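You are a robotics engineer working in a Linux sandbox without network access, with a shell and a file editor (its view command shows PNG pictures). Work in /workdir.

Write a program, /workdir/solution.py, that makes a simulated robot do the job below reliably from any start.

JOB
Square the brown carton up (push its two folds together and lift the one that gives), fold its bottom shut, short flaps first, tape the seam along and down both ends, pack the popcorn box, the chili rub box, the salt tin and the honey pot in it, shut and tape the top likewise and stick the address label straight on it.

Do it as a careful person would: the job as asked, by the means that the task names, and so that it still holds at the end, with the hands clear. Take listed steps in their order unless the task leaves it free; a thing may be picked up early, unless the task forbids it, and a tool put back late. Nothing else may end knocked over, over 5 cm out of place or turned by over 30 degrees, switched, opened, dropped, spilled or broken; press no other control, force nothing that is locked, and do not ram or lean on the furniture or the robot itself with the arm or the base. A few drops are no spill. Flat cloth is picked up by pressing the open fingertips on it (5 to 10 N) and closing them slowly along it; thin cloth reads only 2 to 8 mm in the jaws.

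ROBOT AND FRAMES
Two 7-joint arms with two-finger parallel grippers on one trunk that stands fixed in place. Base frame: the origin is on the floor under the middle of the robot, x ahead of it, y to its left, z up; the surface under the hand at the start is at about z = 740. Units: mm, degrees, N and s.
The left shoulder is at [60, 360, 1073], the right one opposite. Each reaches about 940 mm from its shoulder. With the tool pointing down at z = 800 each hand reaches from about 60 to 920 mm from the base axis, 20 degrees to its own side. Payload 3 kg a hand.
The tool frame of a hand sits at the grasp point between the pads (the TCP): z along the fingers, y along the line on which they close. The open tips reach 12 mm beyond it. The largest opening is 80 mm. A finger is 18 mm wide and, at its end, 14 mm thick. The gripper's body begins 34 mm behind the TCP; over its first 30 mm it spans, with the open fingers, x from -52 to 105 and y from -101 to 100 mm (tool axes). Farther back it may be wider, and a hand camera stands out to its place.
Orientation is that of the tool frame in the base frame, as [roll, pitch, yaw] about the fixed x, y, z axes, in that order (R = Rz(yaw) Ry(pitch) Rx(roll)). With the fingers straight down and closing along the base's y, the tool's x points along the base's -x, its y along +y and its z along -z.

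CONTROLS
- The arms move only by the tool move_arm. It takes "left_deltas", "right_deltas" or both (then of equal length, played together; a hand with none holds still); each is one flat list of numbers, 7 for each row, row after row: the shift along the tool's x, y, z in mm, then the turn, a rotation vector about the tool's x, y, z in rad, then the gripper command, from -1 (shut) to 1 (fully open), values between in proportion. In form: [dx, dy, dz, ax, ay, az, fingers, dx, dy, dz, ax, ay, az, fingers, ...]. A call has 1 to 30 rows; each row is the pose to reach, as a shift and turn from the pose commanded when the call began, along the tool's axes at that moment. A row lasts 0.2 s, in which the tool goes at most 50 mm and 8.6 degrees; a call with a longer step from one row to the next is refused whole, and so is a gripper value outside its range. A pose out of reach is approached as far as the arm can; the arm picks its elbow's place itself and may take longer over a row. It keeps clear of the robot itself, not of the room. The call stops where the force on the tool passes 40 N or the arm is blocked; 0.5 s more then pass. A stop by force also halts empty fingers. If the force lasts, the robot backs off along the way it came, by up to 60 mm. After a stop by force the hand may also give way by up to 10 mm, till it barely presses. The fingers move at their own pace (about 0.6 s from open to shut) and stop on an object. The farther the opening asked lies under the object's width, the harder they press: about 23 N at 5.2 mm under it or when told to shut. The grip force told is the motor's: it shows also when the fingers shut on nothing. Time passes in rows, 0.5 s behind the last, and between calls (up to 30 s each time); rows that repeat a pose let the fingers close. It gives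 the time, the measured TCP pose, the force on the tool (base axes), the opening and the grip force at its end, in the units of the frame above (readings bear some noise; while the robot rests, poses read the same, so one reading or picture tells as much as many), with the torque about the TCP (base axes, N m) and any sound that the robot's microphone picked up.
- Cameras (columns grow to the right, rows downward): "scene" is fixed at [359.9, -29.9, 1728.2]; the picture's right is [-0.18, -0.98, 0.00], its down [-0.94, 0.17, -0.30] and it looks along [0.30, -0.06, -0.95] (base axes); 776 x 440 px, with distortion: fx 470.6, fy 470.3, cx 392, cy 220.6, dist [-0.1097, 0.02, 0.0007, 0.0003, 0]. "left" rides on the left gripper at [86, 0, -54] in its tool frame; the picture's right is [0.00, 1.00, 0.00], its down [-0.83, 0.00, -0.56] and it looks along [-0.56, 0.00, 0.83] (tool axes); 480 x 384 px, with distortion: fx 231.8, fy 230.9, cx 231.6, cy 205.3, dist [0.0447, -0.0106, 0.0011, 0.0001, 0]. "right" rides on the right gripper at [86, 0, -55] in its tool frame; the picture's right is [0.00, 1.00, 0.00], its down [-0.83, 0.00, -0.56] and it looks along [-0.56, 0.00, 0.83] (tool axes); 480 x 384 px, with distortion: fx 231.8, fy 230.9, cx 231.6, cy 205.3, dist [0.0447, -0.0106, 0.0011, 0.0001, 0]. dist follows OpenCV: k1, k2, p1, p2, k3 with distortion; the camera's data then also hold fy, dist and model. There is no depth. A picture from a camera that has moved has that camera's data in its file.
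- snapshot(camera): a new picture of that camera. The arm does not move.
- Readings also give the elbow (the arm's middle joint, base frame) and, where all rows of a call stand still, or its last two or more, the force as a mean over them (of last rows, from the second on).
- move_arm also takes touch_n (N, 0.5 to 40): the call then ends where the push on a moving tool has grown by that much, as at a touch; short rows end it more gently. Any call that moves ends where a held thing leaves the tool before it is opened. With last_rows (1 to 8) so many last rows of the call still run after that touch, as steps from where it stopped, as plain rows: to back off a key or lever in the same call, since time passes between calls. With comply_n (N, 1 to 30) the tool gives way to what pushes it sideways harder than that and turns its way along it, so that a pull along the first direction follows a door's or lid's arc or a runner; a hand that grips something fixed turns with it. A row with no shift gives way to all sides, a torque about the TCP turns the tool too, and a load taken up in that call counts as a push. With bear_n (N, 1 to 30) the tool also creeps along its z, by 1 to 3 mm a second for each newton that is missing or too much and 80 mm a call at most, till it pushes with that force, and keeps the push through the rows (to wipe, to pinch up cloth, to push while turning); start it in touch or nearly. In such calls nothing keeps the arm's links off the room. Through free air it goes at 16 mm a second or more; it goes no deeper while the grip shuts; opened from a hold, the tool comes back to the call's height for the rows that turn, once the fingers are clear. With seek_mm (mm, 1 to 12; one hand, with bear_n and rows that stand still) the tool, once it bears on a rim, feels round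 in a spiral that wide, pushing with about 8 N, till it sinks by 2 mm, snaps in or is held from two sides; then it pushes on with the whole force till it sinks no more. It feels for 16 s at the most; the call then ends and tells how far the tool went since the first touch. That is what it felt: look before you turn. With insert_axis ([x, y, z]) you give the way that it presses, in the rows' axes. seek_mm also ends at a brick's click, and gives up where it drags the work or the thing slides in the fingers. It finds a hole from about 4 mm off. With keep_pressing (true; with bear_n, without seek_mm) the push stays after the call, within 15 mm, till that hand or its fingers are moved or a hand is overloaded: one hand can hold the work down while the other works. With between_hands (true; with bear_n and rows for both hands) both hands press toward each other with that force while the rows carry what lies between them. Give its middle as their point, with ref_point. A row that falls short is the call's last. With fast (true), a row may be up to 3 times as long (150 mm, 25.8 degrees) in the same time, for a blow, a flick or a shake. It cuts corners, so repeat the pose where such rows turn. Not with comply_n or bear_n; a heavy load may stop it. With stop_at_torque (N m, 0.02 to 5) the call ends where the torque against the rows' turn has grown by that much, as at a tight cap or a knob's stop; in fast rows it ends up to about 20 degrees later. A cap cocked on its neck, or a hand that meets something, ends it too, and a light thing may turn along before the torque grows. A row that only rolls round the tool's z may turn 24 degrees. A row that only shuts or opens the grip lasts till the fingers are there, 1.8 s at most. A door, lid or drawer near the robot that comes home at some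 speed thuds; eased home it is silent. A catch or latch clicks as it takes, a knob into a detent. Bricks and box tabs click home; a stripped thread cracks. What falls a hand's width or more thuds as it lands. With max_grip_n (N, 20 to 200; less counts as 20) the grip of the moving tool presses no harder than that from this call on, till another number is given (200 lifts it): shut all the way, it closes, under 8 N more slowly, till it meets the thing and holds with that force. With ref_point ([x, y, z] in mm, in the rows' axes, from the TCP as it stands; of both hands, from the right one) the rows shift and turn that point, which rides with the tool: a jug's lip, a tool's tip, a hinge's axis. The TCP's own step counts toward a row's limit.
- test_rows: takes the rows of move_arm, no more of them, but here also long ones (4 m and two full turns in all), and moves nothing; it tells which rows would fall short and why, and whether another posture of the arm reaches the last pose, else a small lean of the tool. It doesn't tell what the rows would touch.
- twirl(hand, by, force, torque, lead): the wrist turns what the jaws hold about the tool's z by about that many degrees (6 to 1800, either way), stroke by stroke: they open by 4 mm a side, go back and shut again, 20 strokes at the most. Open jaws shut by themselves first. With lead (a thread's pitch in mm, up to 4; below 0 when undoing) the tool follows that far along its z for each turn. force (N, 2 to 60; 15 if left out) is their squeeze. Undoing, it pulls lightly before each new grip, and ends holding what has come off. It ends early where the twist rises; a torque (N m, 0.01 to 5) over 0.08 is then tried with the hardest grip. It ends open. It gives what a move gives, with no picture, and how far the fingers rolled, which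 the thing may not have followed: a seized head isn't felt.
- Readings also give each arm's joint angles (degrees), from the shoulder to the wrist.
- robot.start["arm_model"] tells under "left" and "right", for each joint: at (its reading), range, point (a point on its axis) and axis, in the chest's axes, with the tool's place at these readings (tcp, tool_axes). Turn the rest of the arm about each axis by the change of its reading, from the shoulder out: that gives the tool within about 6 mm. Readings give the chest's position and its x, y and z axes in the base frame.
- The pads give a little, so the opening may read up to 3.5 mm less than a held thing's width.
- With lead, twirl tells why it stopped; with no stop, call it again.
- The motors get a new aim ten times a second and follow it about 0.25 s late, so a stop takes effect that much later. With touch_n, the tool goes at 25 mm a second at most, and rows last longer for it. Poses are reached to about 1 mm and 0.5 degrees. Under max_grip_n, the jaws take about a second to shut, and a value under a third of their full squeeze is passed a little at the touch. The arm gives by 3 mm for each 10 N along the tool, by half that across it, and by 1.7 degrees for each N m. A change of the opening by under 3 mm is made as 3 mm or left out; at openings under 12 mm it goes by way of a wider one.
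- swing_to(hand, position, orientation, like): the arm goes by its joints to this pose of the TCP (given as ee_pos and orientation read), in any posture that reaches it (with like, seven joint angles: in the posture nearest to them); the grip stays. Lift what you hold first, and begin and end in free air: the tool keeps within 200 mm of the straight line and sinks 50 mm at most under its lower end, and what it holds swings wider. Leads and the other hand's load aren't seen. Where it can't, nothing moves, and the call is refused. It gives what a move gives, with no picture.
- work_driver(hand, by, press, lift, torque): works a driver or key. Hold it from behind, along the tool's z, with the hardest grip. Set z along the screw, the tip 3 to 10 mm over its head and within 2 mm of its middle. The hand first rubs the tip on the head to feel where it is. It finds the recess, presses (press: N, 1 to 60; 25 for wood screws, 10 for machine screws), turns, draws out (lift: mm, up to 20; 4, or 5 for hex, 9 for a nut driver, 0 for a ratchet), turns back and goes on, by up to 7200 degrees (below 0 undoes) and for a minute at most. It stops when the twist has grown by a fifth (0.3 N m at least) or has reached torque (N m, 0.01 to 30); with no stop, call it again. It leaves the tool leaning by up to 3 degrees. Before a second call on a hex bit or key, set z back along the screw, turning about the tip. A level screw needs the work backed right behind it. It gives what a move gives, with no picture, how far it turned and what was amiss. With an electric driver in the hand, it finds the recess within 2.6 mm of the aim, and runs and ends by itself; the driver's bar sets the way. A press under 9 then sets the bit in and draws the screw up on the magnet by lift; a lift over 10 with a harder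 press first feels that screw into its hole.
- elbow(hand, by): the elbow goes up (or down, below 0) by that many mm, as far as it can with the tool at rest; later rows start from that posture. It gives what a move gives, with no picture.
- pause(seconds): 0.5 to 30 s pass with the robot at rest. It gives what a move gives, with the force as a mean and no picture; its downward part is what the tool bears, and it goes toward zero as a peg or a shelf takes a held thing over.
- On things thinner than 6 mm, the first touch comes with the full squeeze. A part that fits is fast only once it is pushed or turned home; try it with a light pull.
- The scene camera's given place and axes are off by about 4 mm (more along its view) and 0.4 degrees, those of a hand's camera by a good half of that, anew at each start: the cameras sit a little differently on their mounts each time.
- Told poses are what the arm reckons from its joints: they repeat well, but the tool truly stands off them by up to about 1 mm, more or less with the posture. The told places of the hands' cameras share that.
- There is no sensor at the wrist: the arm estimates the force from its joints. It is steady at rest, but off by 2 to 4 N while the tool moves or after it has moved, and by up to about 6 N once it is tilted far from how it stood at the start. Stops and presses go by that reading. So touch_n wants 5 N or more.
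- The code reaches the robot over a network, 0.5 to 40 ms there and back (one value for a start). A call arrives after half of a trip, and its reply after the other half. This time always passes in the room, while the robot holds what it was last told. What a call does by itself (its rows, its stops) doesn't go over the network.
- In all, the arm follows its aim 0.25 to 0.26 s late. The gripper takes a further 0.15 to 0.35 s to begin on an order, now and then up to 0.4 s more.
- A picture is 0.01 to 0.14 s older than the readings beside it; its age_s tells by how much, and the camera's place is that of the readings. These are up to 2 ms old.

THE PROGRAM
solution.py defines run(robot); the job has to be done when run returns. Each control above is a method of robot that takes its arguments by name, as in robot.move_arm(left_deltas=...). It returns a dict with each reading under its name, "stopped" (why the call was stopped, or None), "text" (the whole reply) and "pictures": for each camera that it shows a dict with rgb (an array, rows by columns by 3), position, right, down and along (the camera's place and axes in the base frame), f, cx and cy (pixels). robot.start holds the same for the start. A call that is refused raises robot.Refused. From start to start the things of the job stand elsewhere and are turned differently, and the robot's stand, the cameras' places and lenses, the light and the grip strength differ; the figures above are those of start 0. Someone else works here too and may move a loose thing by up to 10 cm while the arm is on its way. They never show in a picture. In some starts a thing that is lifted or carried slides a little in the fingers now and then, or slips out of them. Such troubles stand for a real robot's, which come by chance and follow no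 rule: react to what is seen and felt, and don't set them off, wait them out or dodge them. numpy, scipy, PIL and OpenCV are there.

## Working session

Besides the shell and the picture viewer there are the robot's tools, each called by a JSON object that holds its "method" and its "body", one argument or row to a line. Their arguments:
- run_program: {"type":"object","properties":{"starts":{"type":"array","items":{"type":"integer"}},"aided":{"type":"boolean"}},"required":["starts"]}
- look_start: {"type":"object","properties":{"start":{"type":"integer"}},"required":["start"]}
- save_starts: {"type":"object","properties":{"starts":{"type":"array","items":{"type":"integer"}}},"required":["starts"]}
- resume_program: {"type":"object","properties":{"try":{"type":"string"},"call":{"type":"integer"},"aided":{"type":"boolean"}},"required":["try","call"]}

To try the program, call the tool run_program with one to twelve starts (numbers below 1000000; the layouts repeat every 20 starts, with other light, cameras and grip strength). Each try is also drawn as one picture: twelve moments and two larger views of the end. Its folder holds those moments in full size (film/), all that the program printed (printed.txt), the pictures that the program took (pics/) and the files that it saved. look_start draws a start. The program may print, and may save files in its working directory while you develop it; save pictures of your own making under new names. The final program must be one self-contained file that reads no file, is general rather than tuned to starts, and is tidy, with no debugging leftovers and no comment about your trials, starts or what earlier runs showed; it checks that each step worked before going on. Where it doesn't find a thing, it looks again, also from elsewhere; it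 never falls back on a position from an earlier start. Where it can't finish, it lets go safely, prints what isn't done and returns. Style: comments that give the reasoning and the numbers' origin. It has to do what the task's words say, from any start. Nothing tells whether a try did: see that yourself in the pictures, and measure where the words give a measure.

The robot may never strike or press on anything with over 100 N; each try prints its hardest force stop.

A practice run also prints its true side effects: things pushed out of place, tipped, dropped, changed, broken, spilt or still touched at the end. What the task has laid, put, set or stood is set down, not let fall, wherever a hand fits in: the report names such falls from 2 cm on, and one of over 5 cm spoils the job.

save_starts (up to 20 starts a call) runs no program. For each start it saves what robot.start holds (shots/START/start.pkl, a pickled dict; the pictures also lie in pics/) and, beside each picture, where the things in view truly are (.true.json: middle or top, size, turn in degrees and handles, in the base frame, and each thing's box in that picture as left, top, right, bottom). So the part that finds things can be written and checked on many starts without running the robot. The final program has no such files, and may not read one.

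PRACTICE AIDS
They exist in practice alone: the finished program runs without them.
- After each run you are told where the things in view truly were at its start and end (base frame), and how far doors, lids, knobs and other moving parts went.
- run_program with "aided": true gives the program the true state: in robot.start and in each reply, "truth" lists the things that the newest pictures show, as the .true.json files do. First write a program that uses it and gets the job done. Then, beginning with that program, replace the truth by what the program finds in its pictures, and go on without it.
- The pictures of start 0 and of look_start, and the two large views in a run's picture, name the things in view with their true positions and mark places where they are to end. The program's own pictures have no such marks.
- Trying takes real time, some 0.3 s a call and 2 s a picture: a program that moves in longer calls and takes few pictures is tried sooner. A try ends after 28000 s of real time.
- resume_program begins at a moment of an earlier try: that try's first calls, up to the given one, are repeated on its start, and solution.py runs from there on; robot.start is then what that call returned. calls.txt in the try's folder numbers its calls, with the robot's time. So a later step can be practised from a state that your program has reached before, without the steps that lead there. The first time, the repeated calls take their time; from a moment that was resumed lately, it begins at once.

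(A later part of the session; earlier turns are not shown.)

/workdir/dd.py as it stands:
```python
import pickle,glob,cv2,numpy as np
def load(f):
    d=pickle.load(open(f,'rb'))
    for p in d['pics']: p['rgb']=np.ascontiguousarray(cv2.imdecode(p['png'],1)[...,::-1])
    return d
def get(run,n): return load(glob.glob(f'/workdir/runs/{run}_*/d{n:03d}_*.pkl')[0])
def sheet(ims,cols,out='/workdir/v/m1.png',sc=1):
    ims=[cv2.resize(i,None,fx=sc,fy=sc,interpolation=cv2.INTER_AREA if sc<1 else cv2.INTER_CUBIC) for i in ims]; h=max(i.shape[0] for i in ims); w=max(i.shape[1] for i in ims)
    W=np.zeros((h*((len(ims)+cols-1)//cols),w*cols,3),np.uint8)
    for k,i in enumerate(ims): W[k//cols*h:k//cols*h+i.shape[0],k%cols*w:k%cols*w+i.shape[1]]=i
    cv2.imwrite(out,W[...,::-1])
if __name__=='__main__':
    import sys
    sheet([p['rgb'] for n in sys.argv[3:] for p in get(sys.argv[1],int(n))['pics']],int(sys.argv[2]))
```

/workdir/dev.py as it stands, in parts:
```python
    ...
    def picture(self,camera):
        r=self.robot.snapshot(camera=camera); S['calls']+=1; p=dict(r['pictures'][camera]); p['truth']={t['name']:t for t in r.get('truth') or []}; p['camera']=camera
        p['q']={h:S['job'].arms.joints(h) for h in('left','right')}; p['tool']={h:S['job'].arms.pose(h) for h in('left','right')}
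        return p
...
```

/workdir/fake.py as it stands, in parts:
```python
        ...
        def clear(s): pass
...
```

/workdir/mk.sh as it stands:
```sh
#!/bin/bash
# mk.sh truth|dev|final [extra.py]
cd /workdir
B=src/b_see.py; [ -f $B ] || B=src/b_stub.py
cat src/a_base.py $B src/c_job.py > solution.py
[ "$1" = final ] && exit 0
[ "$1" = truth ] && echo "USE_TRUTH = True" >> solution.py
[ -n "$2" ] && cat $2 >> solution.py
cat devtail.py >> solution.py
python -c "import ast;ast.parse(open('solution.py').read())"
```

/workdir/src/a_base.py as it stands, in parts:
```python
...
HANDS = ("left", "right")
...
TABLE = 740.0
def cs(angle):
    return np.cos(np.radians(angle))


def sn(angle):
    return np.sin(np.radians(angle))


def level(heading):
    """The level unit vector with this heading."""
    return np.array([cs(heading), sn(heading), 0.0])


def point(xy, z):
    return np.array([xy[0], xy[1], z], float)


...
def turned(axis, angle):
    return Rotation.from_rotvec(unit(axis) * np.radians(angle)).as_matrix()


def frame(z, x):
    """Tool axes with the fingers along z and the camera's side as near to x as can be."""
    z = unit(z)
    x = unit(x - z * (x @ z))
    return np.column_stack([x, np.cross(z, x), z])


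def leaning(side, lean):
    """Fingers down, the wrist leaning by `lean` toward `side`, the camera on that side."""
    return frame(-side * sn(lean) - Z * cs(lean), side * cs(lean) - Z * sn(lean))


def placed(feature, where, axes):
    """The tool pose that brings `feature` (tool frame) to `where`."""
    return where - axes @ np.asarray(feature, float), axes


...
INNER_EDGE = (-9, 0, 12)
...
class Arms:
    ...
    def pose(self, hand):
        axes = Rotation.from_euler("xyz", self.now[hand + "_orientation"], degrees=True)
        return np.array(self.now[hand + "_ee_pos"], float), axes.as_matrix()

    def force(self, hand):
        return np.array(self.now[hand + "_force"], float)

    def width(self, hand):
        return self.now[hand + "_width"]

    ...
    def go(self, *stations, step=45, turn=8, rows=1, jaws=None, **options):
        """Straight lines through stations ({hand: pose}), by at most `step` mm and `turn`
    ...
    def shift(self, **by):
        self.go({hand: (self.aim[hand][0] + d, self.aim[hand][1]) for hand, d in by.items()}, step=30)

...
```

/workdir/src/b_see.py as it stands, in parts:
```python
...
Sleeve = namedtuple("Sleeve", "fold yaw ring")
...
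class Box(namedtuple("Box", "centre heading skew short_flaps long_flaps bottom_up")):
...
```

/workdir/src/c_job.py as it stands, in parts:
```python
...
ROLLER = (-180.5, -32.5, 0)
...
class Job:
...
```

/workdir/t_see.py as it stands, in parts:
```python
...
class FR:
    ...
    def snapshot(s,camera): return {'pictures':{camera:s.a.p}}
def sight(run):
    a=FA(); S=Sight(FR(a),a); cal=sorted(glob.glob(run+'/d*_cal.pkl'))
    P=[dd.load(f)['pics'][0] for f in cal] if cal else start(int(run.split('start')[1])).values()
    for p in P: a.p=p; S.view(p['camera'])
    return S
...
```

View /workdir/runs/065_start47/film.png

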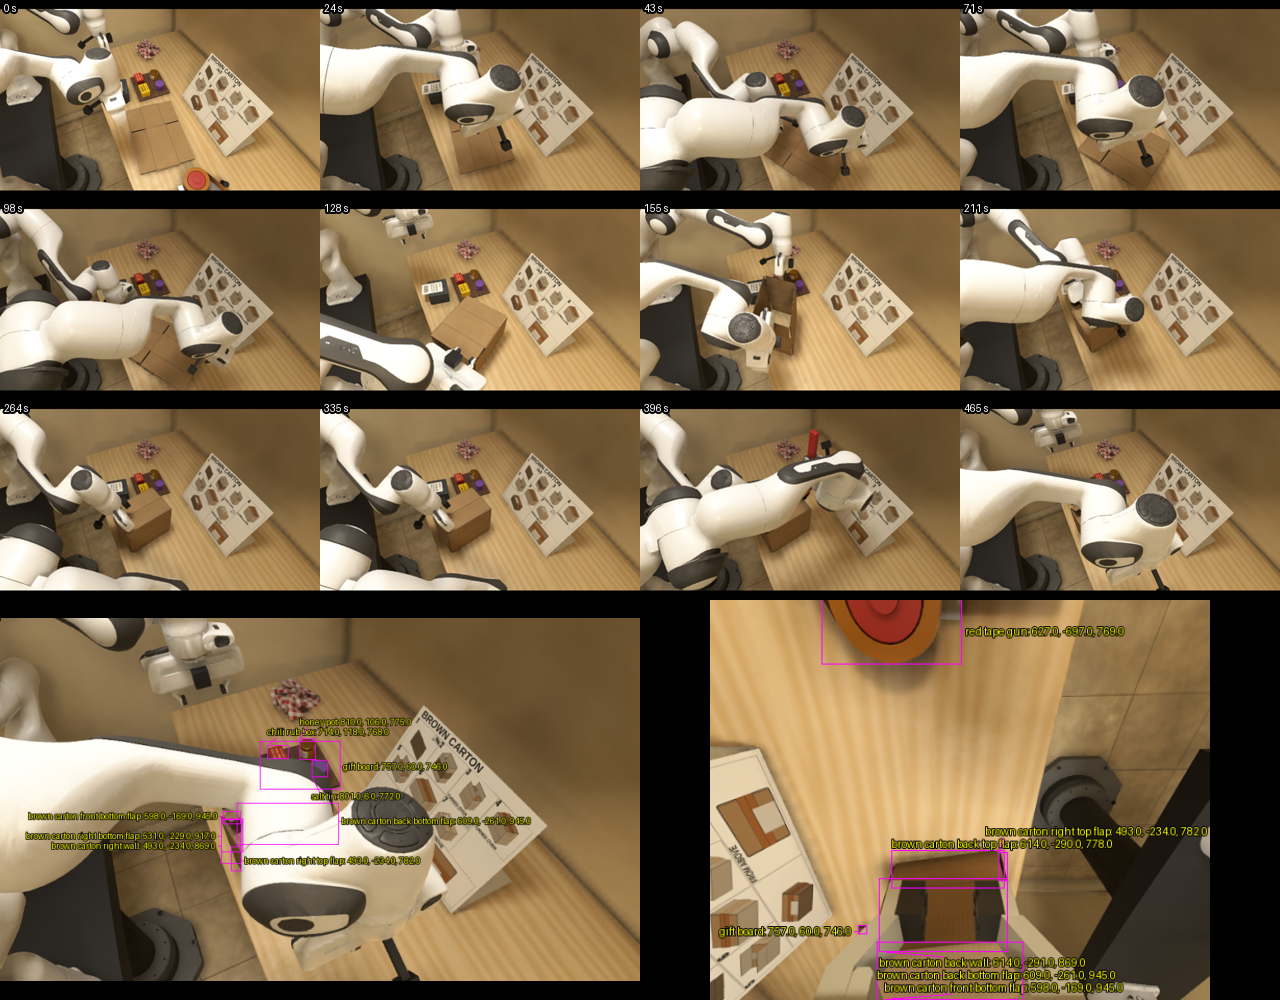

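```bash
cd /workdir && sed -n 945,958p solution.py | cut -c1-130; grep -h "\] [0-9][0-9] L\|snap\| down " runs/065_start{43,53}/log.txt | cut -c1-100; grep -h " box " runs/065_start47/log.txt | sed -n 4,6p | cut -c1-150;  grep -h " box " runs/065_start48/log.txt | sed -n 4,7p| cut -c1-150; grep -n "^12[2-7]\b\|^4[4-7]\b" runs/065_start47/calls.txt | cut -c1-200
```

```text
        self.mark("round")
        arms.go(gun(118, -10, 62), gun(118, -62, 62), step=4)
        self.mark("down")
        for along, up, tilt in ((119, -62, 50), (120, -62, 42), (121, -62, 36), (123, -62, 30), (123, -67, 30)):
            arms.go(gun(along, up, tilt), step=4, turn=3)
            self.mark(tilt)
            if "snap" in arms.sounds:
                break
        arms.go(gun(140, up, tilt), gun(180, -40, 30), step=5)
        check("snap" in arms.sounds, "the tape is not cut")
        self.tape_cut = True
        arms.go(gun(170, 90, 10))
        arms.go({"right": (np.array([520.0, -450.0, 1150.0]), frame(left, Z)), **hold_side(120)})
        arms.go(GUN_HIGH)
   [127] down L (-0.3,1.6,18.6) R (-7,-2.1,-9) w 80.0 22.3
   [128] 50 L (-0.6,1.6,19) R (-4.7,-1.3,-9.9) w 80.0 22.3
   [129] tape_seam:949 STOP None ['heard: snap']
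   [129] 42 L (-0.2,1.2,18.6) R (-4.9,-0.5,-11.1) w 80.0 22.3
   [322] down L (-2,2.2,19.4) R (-8.3,-2.1,-8.8) w 80.0 22.3
   [323] 50 L (-2.1,2.3,19) R (-6.2,-0.5,-7.6) w 80.0 22.3
   [325] tape_seam:956 STOP None ['heard: snap']
   [128] down L (1.4,0.6,18.9) R (-7.9,1.1,-3.6) w 79.9 22.1
   [129] 50 L (1.6,-0.2,18.6) R (-5.1,0,-5.6) w 79.9 22.1
   [130] tape_seam:949 STOP None ['heard: snap']
   [130] 42 L (1.6,0.2,18.8) R (-6.5,-0.4,-6) w 79.9 22.1
   [324] down L (-1.4,2.6,17.7) R (-7.7,-1.5,-3.6) w 79.9 22.1
   [325] 50 L (-1.1,2.2,17.3) R (-6.7,-0.1,-5.2) w 79.9 22.1
   [327] tape_seam:956 STOP None ['heard: snap']
[107] d13 box  ((603.8,-216.6),9.6,-1,(90,90),(51,52.3),True) ERR (-0.8,-0.7,-0.4,0.3,0.6,-2,-1.1,-0.4) s0.86
[144] d16 box  ((603.8,-216.2),9.6,-1.2,(90,90),(51.9,53.2),True) ERR (-0.6,-1.3,-0.4,0.3,0.7,-2,-1.4,-0.1) s0.86
[184] d19 box  ((603.7,-215.6),9.6,-1.4,(90,90),(52,53.2),True) ERR (-0.5,-0.7,-0.4,0.3,0.7,-1.9,-1.3,-0.1) s0.88
[106] d13 box  ((602.5,-217.9),10.1,-0.9,(90,90),(51.7,52.1),True) ERR (0.9,-2.2,0.1,-0.4,0.2,-1.9,-1,-0.6) s0.89
[146] d16 box  ((603,-218.1),10,-1.1,(90,90),(52.6,53),True) ERR (1.6,-2.3,0,-0.4,0.2,-1.8,-0.7,-0.3) s0.85
[214] d21 box  ((605.3,-215.2),11.6,-1.5,(90,90),(-24.7,-24.2),True) ERR (1.2,-3.9,-0.4,-0.8,-1.5,-1.9,-115.1,-114.4) s0.63
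[271] d24 box  ((606.6,-211),12.5,-1.6,(100.1,87.1),(3.9,-23.8),True) ERR (1.6,-2.7,0.5,-0.9,8.6,-4.7,-86.5,-114) s0.68
44:44 74.4 s move_arm
45:45 76.3 s move_arm
46:46 77.2 s move_arm
47:47 79.0 s move_arm
122:122 244.1 s move_arm
123:123 244.1 s snapshot
124:124 247.0 s move_arm
125:125 248.0 s move_arm
126:126 249.5 s move_arm
127:127 254.4 s move_arm
```

```bash
cd /workdir && cat > x5.py <<'E'
def experiment(robot):
    j=Job(robot); arms=j.arms
    if arms.now['time']<100:
        arms.opening={'left':50,'right':80}
        sleeve=Sleeve(np.array([552.8,-197.5]),-59.2,14); u, fold = level(sleeve.yaw), point(sleeve.fold, TABLE)
        def stop(ring, inward, up=0):
            inward += min(0, 70 * cs(ring) / sn(ring) - 26.5)
            return {"left": placed(INNER_EDGE, fold + u * (inward - 1) + Z * (6.2 + up), leaning(-u, 15))}
        def cradle(ring, outward, up=0):
            axes = frame(-u * sn(12) - Z * cs(12), np.cross(u, Z))
            drop = 80 * sn(12)
            along = 221 + 150 * cs(ring) + outward + np.clip(-drop * cs(ring) / sn(ring), 0, 10)
            return {"right": placed((0, -40, 12), fold + u * along + Z * (7 + 150 * sn(ring) - drop + up), axes)}
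        def show(t):
            T={t['name']:t for t in robot.snapshot(camera='scene')['truth']}
            try: r=dev.ring(T)
            except KeyError: r=None
            print(t,dev.fmt(arms.force('left')),dev.fmt(arms.force('right')),r,dev.fmt(arms.pose('left')[0]),dev.fmt(arms.pose('right')[0]))
        show('start')
        try:
            for k in (.5,.8,1): arms.go({**stop(12,-12+14*k),**cradle(12,15-17*k,k)}); show(k)
            for ring in np.linspace(12,92,22)[1:7]: arms.go({**stop(ring, 2), **cradle(ring, -2, 1)}); show(round(ring))
        except Trouble as e: print(e); show('stop')
        dev.SAVE('mark',[j.sight.picture(h) for h in HANDS])
        return
    arms.opening={'left':80,'right':0}
    box=Box(np.array([603.8,-216.6]),9.6,-1,(90,90),(51,52),True); sag=2
    top, run, left = point(box.centre, box.rim + 2), -level(box.heading), level(box.heading + 90)
    def gun(along, up, tilt, aside=0):
        where, axes = placed(ROLLER, top + run * along - left * aside + Z * up, frame(left, Z * cs(tilt) + run * sn(tilt)))
        return {"right": (where, axes @ turned(Y, -sag))}
    def show(t): print(t,dev.fmt([-arms.force('right')@run,arms.force('left')@run]),arms.width('right'),arms.sounds); arms.sounds.clear()
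    for along in (-135,-130,-126,-123,-120,-117,-114,-111):
        arms.go(gun(along,-55,-10),step=3); show(along)
    for up in (-45,-30): arms.go(gun(-111,up,-10),step=4); show(up)
    arms.go(gun(-135,-30,-10),step=4); show('off')
    arms.shift(left=100*Z)
    with suppress(Trouble): arms.go({'left':(np.array([700.,-60,1060]),leaning(Y,0))},{'left':(np.array([770.,-40,860]),frame(-Y*sn(50)-Z*cs(50),Z))})
    dev.SAVE('mark',[j.sight.picture('left')])
E
./mk.sh dev x5.py
```

```text
(no output)
```

{"method": "resume_program", "body": {
  "try": "065_start47",
  "call": 45,
  "aided": true
}}

```text
start 47: the program ran to its end; ended at 83 s after 21 calls; force stops 0; side effects: parcel right is still touched; parcel left is still touched; picture: runs/066_start47/film.png
truly, at the start (base frame, mm): brown carton middle [670.0, -190.0, 742.0], turned -100.0 degrees; popcorn box middle [705.0, 12.0, 771.0], turned -95.0 degrees; brown carton inside top [624.0, -182.0, 818.0], turned -100.0 degrees; chili rub box middle [714.0, 118.0, 768.0], turned -95.0 degrees; salt tin middle [801.0, 6.0, 772.0], turned -95.0 degrees; honey pot middle [810.0, 106.0, 775.0], turned -95.0 degrees; address label middle [537.0, 69.0, 815.0], turned -103.0 degrees; brown carton back bottom flap middle [554.0, -322.0, 751.0], turned to 0.0 degrees (shut 90.0, open 0.0); label feeder middle [562.0, 63.0, 777.0], turned -103.0 degrees; brown carton front bottom flap middle [580.0, -175.0, 742.0], turned to 0.0 degrees (shut 90.0, open 0.0); brown carton left bottom flap middle [590.0, -141.0, 748.0], turned to 0.0 degrees (shut 90.0, open 0.0); brown carton right bottom flap middle [552.0, -358.0, 744.0], turned to -0.0 degrees (shut 90.0, open 0.0); brown carton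 back wall middle [644.0, -338.0, 751.0], turned to 178.0 degrees (shut 90.0, open 0.0); brown carton left wall middle [676.0, -156.0, 748.0], turned to 2.0 degrees (shut 90.0, open 0.0); brown carton right wall middle [638.0, -373.0, 744.0], turned to 2.0 degrees (shut 90.0, open 0.0); brown carton back top flap middle [734.0, -354.0, 751.0], turned to 0.0 degrees (shut 90.0, open 0.0)
truly, at the end (base frame, mm): brown carton middle [608.0, -293.0, 742.0], turned -59.0 degrees; popcorn box middle [705.0, 12.0, 771.0], turned -95.0 degrees; chili rub box middle [714.0, 118.0, 768.0], turned -95.0 degrees; salt tin middle [801.0, 6.0, 772.0], turned -95.0 degrees; honey pot middle [810.0, 106.0, 775.0], turned -95.0 degrees; address label middle [537.0, 69.0, 815.0], turned -103.0 degrees; brown carton back wall middle [672.0, -399.0, 830.0], turned to 145.6 degrees (shut 90.0, open 0.0); brown carton left wall middle [583.0, -250.0, 788.0], turned to 34.4 degrees (shut 90.0, open 0.0); brown carton right bottom flap middle [622.0, -486.0, 784.0], turned to -0.0 degrees (shut 90.0, open 0.0); brown carton back bottom flap middle [593.0, -446.0, 830.0], turned to 0.0 degrees (shut 90.0, open 0.0); brown carton left top flap middle [658.0, -205.0, 788.0], turned to 0.0 degrees (shut 90.0, open 0.0); brown carton back top flap middle [750.0, -352.0, 830.0], turned to 0.0 degrees (shut 90.0, open 0.0); brown carton left bottom flap middle [508.0, -295.0, 788.0], turned to 0.0 degrees (shut 90.0, open 0.0); brown carton front top flap middle [686.0, -246.0, 742.0], turned to 0.0 degrees (shut 90.0, open 0.0); brown carton front bottom flap middle [530.0, -339.0, 742.0], turned to 0.1 degrees (shut 90.0, open 0.0); label feeder middle [562.0, 63.0, 777.0], turned -103.0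 degrees
truly, parts that move: brown carton back bottom flap turns from 90 (shut) to 0 (open) degrees: 0 at the start, 0 to 0 on the way, 0 at the end; brown carton front bottom flap turns from 90 (shut) to 0 (open) degrees: 0 at the start, 0 to 0.1 on the way, 0.1 at the end; brown carton left bottom flap turns from 90 (shut) to 0 (open) degrees: 0 at the start, 0 to 0 on the way, 0 at the end; brown carton right bottom flap turns from 90 (shut) to 0 (open) degrees: -0 at the start, -0 to -0 on the way, -0 at the end; brown carton back wall turns from 90 (shut) to 0 (open) degrees: 178 at the start, 131.7 to 178 on the way, 145.6 at the end; brown carton left wall turns from 90 (shut) to 0 (open) degrees: 2 at the start, 2 to 48.3 on the way, 34.4 at the end; brown carton right wall turns from 90 (shut) to 0 (open) degrees: 2 at the start, 2 to 48.3 on the way, 11.9 at the end; brown carton back top flap turns from 90 (shut) to 0 (open) degrees: 0 at the start, 0 to 0 on the way, 0 at the end
start (-0.3,0.2,2) (-1.2,-0.1,1.1) 11.9 (540.3,-176.7,755.2) (730,-494.4,781.9)
0.5 (0,-0.9,-0.1) (-1.2,-0.8,0.2) 11.6 (543.4,-181.8,755.4) (725.3,-488,781.5)
0.8 (1,-0.4,0.2) (-0.5,0.3,-0.9) 11.6 (545.3,-185.1,755.4) (722.6,-482.9,782)
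1 (-0.2,-0.4,0.2) (0.1,-0.6,-0.6) 11.8 (547.2,-187.8,756.2) (721.6,-480.6,782.6)
16 (-0.3,0.7,0.5) (1.8,-1.8,-0.6) 15.3 (547,-187.3,755.7) (719.7,-478.6,792.1)
20 (-0.3,0.8,0.2) (1.9,-0.9,-1.4) 19.1 (547,-187.4,755.9) (718.2,-476.4,801.8)
23 (-0.8,1.8,-0.1) (3.4,-0.8,0) 22.8 (547.1,-187.2,755.3) (716.5,-473.6,810.8)
27 (-1.1,2.1,0.1) (2.1,-2.2,-0.4) 26.7 (547,-187.1,755.3) (715,-469.8,820.1)
31 (-0.9,2,-0.4) (3.3,-1.9,0.1) 30.5 (546.8,-186.8,755) (711.8,-465.9,828.9)
35 (-1.1,2.3,-0.6) (4.2,-3,-0.5) 34.3 (546.6,-186.7,754.9) (708.8,-461.5,837.4)
```

{"method": "resume_program", "body": {
  "try": "065_start47",
  "call": 124,
  "aided": true
}}

```text
start 47: the program ran to its end; ended at 264 s after 14 calls; force stops 1, the hardest at 40 N; side effects: parcel gun is still touched; picture: runs/067_start47/film.png
truly, at the start (base frame, mm): brown carton middle [670.0, -190.0, 742.0], turned -100.0 degrees; popcorn box middle [705.0, 12.0, 771.0], turned -95.0 degrees; brown carton inside top [624.0, -182.0, 818.0], turned -100.0 degrees; chili rub box middle [714.0, 118.0, 768.0], turned -95.0 degrees; salt tin middle [801.0, 6.0, 772.0], turned -95.0 degrees; honey pot middle [810.0, 106.0, 775.0], turned -95.0 degrees; address label middle [537.0, 69.0, 815.0], turned -103.0 degrees; brown carton back bottom flap middle [554.0, -322.0, 751.0], turned to 0.0 degrees (shut 90.0, open 0.0); label feeder middle [562.0, 63.0, 777.0], turned -103.0 degrees; brown carton front bottom flap middle [580.0, -175.0, 742.0], turned to 0.0 degrees (shut 90.0, open 0.0); brown carton left bottom flap middle [590.0, -141.0, 748.0], turned to 0.0 degrees (shut 90.0, open 0.0); brown carton right bottom flap middle [552.0, -358.0, 744.0], turned to -0.0 degrees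 (shut 90.0, open 0.0); brown carton back wall middle [644.0, -338.0, 751.0], turned to 178.0 degrees (shut 90.0, open 0.0); brown carton left wall middle [676.0, -156.0, 748.0], turned to 2.0 degrees (shut 90.0, open 0.0); brown carton right wall middle [638.0, -373.0, 744.0], turned to 2.0 degrees (shut 90.0, open 0.0); brown carton back top flap middle [734.0, -354.0, 751.0], turned to 0.0 degrees (shut 90.0, open 0.0)
truly, at the end (base frame, mm): brown carton middle [592.0, -139.0, 869.0], turned -170.0 degrees; popcorn box middle [705.0, 12.0, 771.0], turned -95.0 degrees; chili rub box middle [714.0, 118.0, 768.0], turned -95.0 degrees; salt tin middle [801.0, 6.0, 772.0], turned -95.0 degrees; honey pot middle [810.0, 106.0, 775.0], turned -95.0 degrees; address label middle [537.0, 69.0, 815.0], turned -103.0 degrees; red tape gun middle [810.0, -182.0, 1023.0], turned -166.0 degrees; brown carton front bottom flap middle [598.0, -170.0, 945.0], turned to 53.3 degrees (shut 90.0, open 0.0); brown carton left bottom flap middle [676.0, -202.0, 919.0], turned to 89.4 degrees (shut 90.0, open 0.0); brown carton left wall middle [714.0, -197.0, 869.0], turned to 88.5 degrees (shut 90.0, open 0.0); brown carton back bottom flap middle [610.0, -261.0, 945.0], turned to 53.2 degrees (shut 90.0, open 0.0); brown carton right bottom flap middle [531.0, -229.0, 917.0], turned to 92.0 degrees (shut 90.0, open 0.0); brown carton left top flap middle [714.0, -197.0, 782.0], turned to 0.0 degrees (shut 90.0, open 0.0); brown carton front top flap middle [593.0, -140.0, 778.0], turned to 1.5 degrees (shut 90.0, open 0.0); brown carton back wall middle [615.0, -291.0, 869.0], turned to 91.5 degrees (shut 90.0, open 0.0); gift board middle [757.0, 60.0, 746.0], turned -95.0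 degrees
truly, parts that move: brown carton back bottom flap turns from 90 (shut) to 0 (open) degrees: 0 at the start, 0 to 90.3 on the way, 53.2 at the end; brown carton front bottom flap turns from 90 (shut) to 0 (open) degrees: 0 at the start, 0 to 90.3 on the way, 53.3 at the end; brown carton left bottom flap turns from 90 (shut) to 0 (open) degrees: 0 at the start, 0 to 147.5 on the way, 89.4 at the end; brown carton right bottom flap turns from 90 (shut) to 0 (open) degrees: -0 at the start, -0.3 to 151.9 on the way, 92 at the end; brown carton back wall turns from 90 (shut) to 0 (open) degrees: 178 at the start, 45 to 178 on the way, 91.5 at the end; brown carton left wall turns from 90 (shut) to 0 (open) degrees: 2 at the start, 2 to 135 on the way, 88.5 at the end; brown carton right wall turns from 90 (shut) to 0 (open) degrees: 2 at the start, 2 to 135 on the way, 88.5 at the end; brown carton back top flap turns from 90 (shut) to 0 (open) degrees: 0 at the start, 0 to 1.6 on the way, 0.6 at the end
-135 (-0.2,1.2) 22.1 []
-130 (1.5,1.1) 22.1 []
-126 (1.9,1) 22.1 []
-123 (4.3,1.1) 22.1 []
-120 (5.6,1) 22.1 []
-117 (5.9,1.6) 22.5 []
-114 (6.1,1.2) 22.7 []
-111 (5.5,1.1) 22.9 []
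-45 (2.9,1.1) 23.1 ['rip']
-30 (2.3,0.9) 23.1 ['rip']
off (-0.7,1.2) 22.1 []
```

```bash
cd /workdir && grep -h "box \|gun " runs/065_start53/log.txt | tail -8 | cut -c1-60; python - <<'E'
import dd,glob,cv2
ims=[]
for s in (53,43):
    f=sorted(glob.glob(f'runs/065_start{s}/d*_box.pkl'))[-1]; ims+=[p['rgb'] for p in dd.load(f)['pics']]
    ims.append(cv2.imread(sorted(glob.glob(f'runs/065_start{s}/film/*'))[-1])[...,::-1][:384,100:580])
dd.sheet(ims,3)
E
```

```text
[282] d38 box  ((601,-216),10.1,0.7,(92.5,94.8),(5.9,0.6),Fa
[291] d39 box  ((600.7,-215.7),10.1,1,(90,90),(42.1,41.6),Fa
[293] d40 gun  ((585.1,-713.9),-0.7) ERR (-2.9,-1.9,-0.7) s0
[301] d41 gun  ((586,-712.9),-0.5) ERR (-2,-0.9,-0.5) s0.95 
[337] d42 box  ((602.4,-215.5),10.1,1.4,(90,90),(90,90),Fals
[339] d43 gun  ((623.4,-607.5),10.3) ERR (-1.8,-1.4,-0.7) s1
[362] d47 box  ((601.5,-216.3),10.6,1.3,(90,90),(90,90),Fals
[373] d49 box  ((601.3,-216.4),10.7,1.3,(90,90),(90,90),Fals
```

View /workdir/v/m1.png

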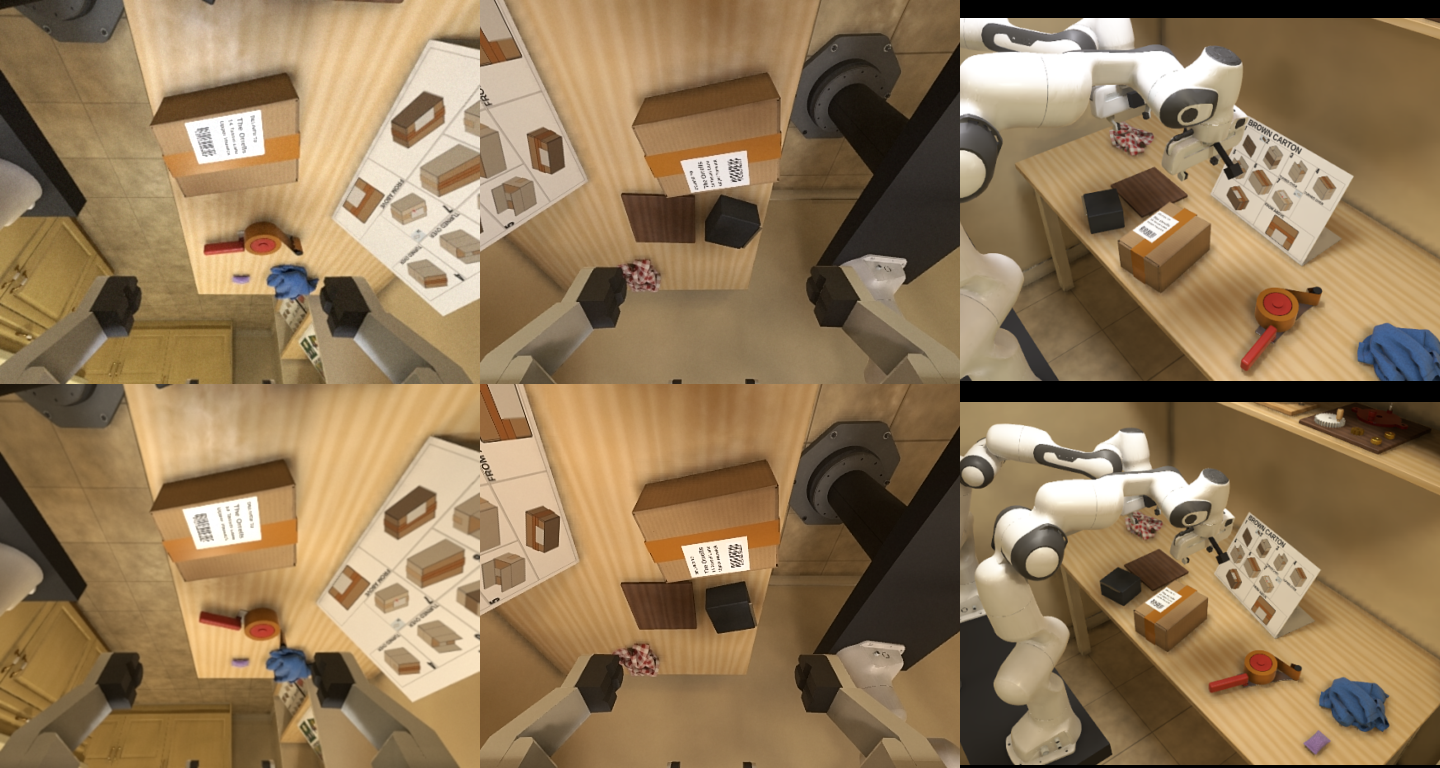

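```bash
cd /workdir && ls && wc -l src/*.py && cat mk.sh
```

```text
__pycache__
c_job_v1.py
dd.py
dev.py
devtail.py
fake.py
kin.py
lg.sh
lib0.py
mk.sh
mont.py
pics
runs
search.py
sheet.py
shots
solution.py
src
src_v2
start0
steps.py
t1.py
t_all.py
t_col.py
t_good.py
t_held.py
t_hsv.py
t_ik.py
t_ik2.py
t_ik3.py
t_lab.py
t_mask.py
t_pad.py
t_see.py
t_show.py
t_sw.py
t_tape.py
t_tp.py
tab.py
v
vis0.py
vt.py
x1.py
x2.py
x3.py
x4.py
x5.py
x_shoot.py
  188 src/a_base.py
  369 src/b_see.py
   23 src/b_stub.py
  660 src/c_job.py
 1240 total
#!/bin/bash
# mk.sh truth|dev|final [extra.py]
cd /workdir
B=src/b_see.py; [ -f $B ] || B=src/b_stub.py
cat src/a_base.py $B src/c_job.py > solution.py
[ "$1" = final ] && exit 0
[ "$1" = truth ] && echo "USE_TRUTH = True" >> solution.py
[ -n "$2" ] && cat $2 >> solution.py
cat devtail.py >> solution.py
python -c "import ast;ast.parse(open('solution.py').read())"
```

```bash
cd /workdir && cat src/a_base.py
```

```text
import re
from collections import namedtuple
from contextlib import suppress
from copy import copy
from functools import partial
from itertools import cycle, product

import cv2
import numpy as np
from scipy.ndimage import map_coordinates
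from scipy.spatial.transform import Rotation, Slerp

# ---------------------------------------------------------------------------- geometry
HANDS = ("left", "right")
X, Y, Z = np.eye(3)
TABLE = 740.0


def cs(angle):
    return np.cos(np.radians(angle))


def sn(angle):
    return np.sin(np.radians(angle))


def level(heading):
    """The level unit vector with this heading."""
    return np.array([cs(heading), sn(heading), 0.0])


def point(xy, z):
    return np.array([xy[0], xy[1], z], float)


def unit(v):
    return np.asarray(v, float) / np.linalg.norm(v)


def turned(axis, angle):
    return Rotation.from_rotvec(unit(axis) * np.radians(angle)).as_matrix()


def frame(z, x):
    """Tool axes with the fingers along z and the camera's side as near to x as can be."""
    z = unit(z)
    x = unit(x - z * (x @ z))
    return np.column_stack([x, np.cross(z, x), z])


def leaning(side, lean):
    """Fingers down, the wrist leaning by `lean` toward `side`, the camera on that side."""
    return frame(-side * sn(lean) - Z * cs(lean), side * cs(lean) - Z * sn(lean))


def placed(feature, where, axes):
    """The tool pose that brings `feature` (tool frame) to `where`."""
    return where - axes @ np.asarray(feature, float), axes


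def sides(left):
    """Each hand with the side that it works from."""
    return (("left", left), ("right", -left))


# Places on the hand. The tips are 12 mm beyond the TCP and a finger is 18 mm wide.
TIP = (0, 0, 12)
INNER_EDGE = (-9, 0, 12)
OUTER_EDGE = (9, 0, 12)
DOWN = leaning(-X, 0)


class Trouble(Exception):
    """A step did not go as it should."""


class OutOfReach(Trouble):
    """The hand has gone only as far as the arm can."""


def check(holds, otherwise):
    if not holds:
        raise Trouble(otherwise)


# ---------------------------------------------------------------------------- moving
class Arms:
    """Moves the hands through poses given in the base frame."""

    def __init__(self, robot):
        self.robot, self.now = robot, robot.start
        self.aim = {hand: self.pose(hand) for hand in HANDS}
        self.opening = {hand: 80.0 for hand in HANDS}
        self.sounds = []

    def pose(self, hand):
        axes = Rotation.from_euler("xyz", self.now[hand + "_orientation"], degrees=True)
        return np.array(self.now[hand + "_ee_pos"], float), axes.as_matrix()

    def force(self, hand):
        return np.array(self.now[hand + "_force"], float)

    def width(self, hand):
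        return self.now[hand + "_width"]

    def joints(self, hand):
        return np.array(self.now[hand + "_joint angles"], float)

    def go(self, *stations, step=45, turn=8, rows=1, jaws=None, **options):
        """Straight lines through stations ({hand: pose}), by at most `step` mm and `turn`
        degrees a row. Returns whether a touch that was asked for ended the move."""
        self.opening.update(jaws or {})
        paths = {hand: [] for station in stations for hand in station}
        at = {hand: self.aim[hand] for hand in paths}
        for station in stations:
            count = rows
            for hand, (p, axes) in station.items():
                angle = np.degrees(Rotation.from_matrix(at[hand][1].T @ axes).magnitude())
                need = max(np.linalg.norm(p - at[hand][0]) / step, angle / turn)
                count = max(count, int(np.ceil(need)))
            for hand, (p0, axes0) in at.items():
                p1, axes1 = at[hand] = station.get(hand, at[hand])
                between = Slerp([0, 1], Rotation.from_matrix([axes0, axes1]))
                paths[hand] += [(p0 + (p1 - p0) * k, between(k).as_matrix())
                                for k in np.linspace(0, 1, count + 1)[1:]]
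        total = len(next(iter(paths.values())))
        return any(self.play({hand: path[first:first + 30] for hand, path in paths.items()}, options)
                   for first in range(0, total, 30))

    def call(self, control, **arguments):
        try:
            self.now = getattr(self.robot, control)(**arguments)
        except self.robot.Refused as refusal:
            raise Trouble(f"{control} was refused: {refusal}") from None
        self.sounds += re.findall(r"\w+", " ".join(re.findall("heard:(.*)", self.now["text"])))

    def play(self, paths, options):
        deltas = {}
        for hand, path in paths.items():
            p0, axes0 = self.aim[hand]
            deltas[hand + "_deltas"] = [
                float(value) for p, axes in path
                for value in (*axes0.T @ (p - p0), *Rotation.from_matrix(axes0.T @ axes).as_rotvec(),
                              self.opening[hand] / 40 - 1)]
        self.call("move_arm", **deltas, **options)
        stopped = self.now["stopped"]
        if not stopped and "out of reach" not in self.now["text"]:
            self.aim.update({hand: path[-1] for hand, path in paths.items()})
            return False
        self.settle()
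        if not stopped:
            raise OutOfReach("a pose is out of reach")
        check("as much as was asked" in stopped, stopped)
        return True

    def settle(self):
        """After a stop the robot's aim is where it stands, no longer where it was sent."""
        self.aim = {hand: self.pose(hand) for hand in HANDS}

    def shift(self, **by):
        self.go({hand: (self.aim[hand][0] + d, self.aim[hand][1]) for hand, d in by.items()}, step=30)

    def grip(self, hand, opening):
        self.go({hand: self.aim[hand]}, rows=5, jaws={hand: opening})
        return self.width(hand)

    def wait(self, seconds):
        self.call("pause", seconds=seconds)

    def swing(self, hand, pose, like):
        orientation = Rotation.from_matrix(pose[1]).as_euler("xyz", degrees=True)
        self.call("swing_to", hand=hand, position=pose[0].tolist(), orientation=orientation.tolist(),
                  like=[float(angle) for angle in like])
        self.aim[hand] = pose
        if self.now["stopped"]:
            self.settle()
            raise Trouble("the swing was stopped: " + self.now["stopped"])

    def feel(self, station, depths, push, enough):
        """Goes on through station(depth) till push() has grown by `enough` since the first
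        depth, which is to be in free air. Returns that depth, or None if nothing resisted."""
        self.go(station(depths[0]), step=6)
        free = push()
        for depth in depths[1:]:
            self.go(station(depth), step=3)
            if push() - free >= enough:
                return depth
        return None
```

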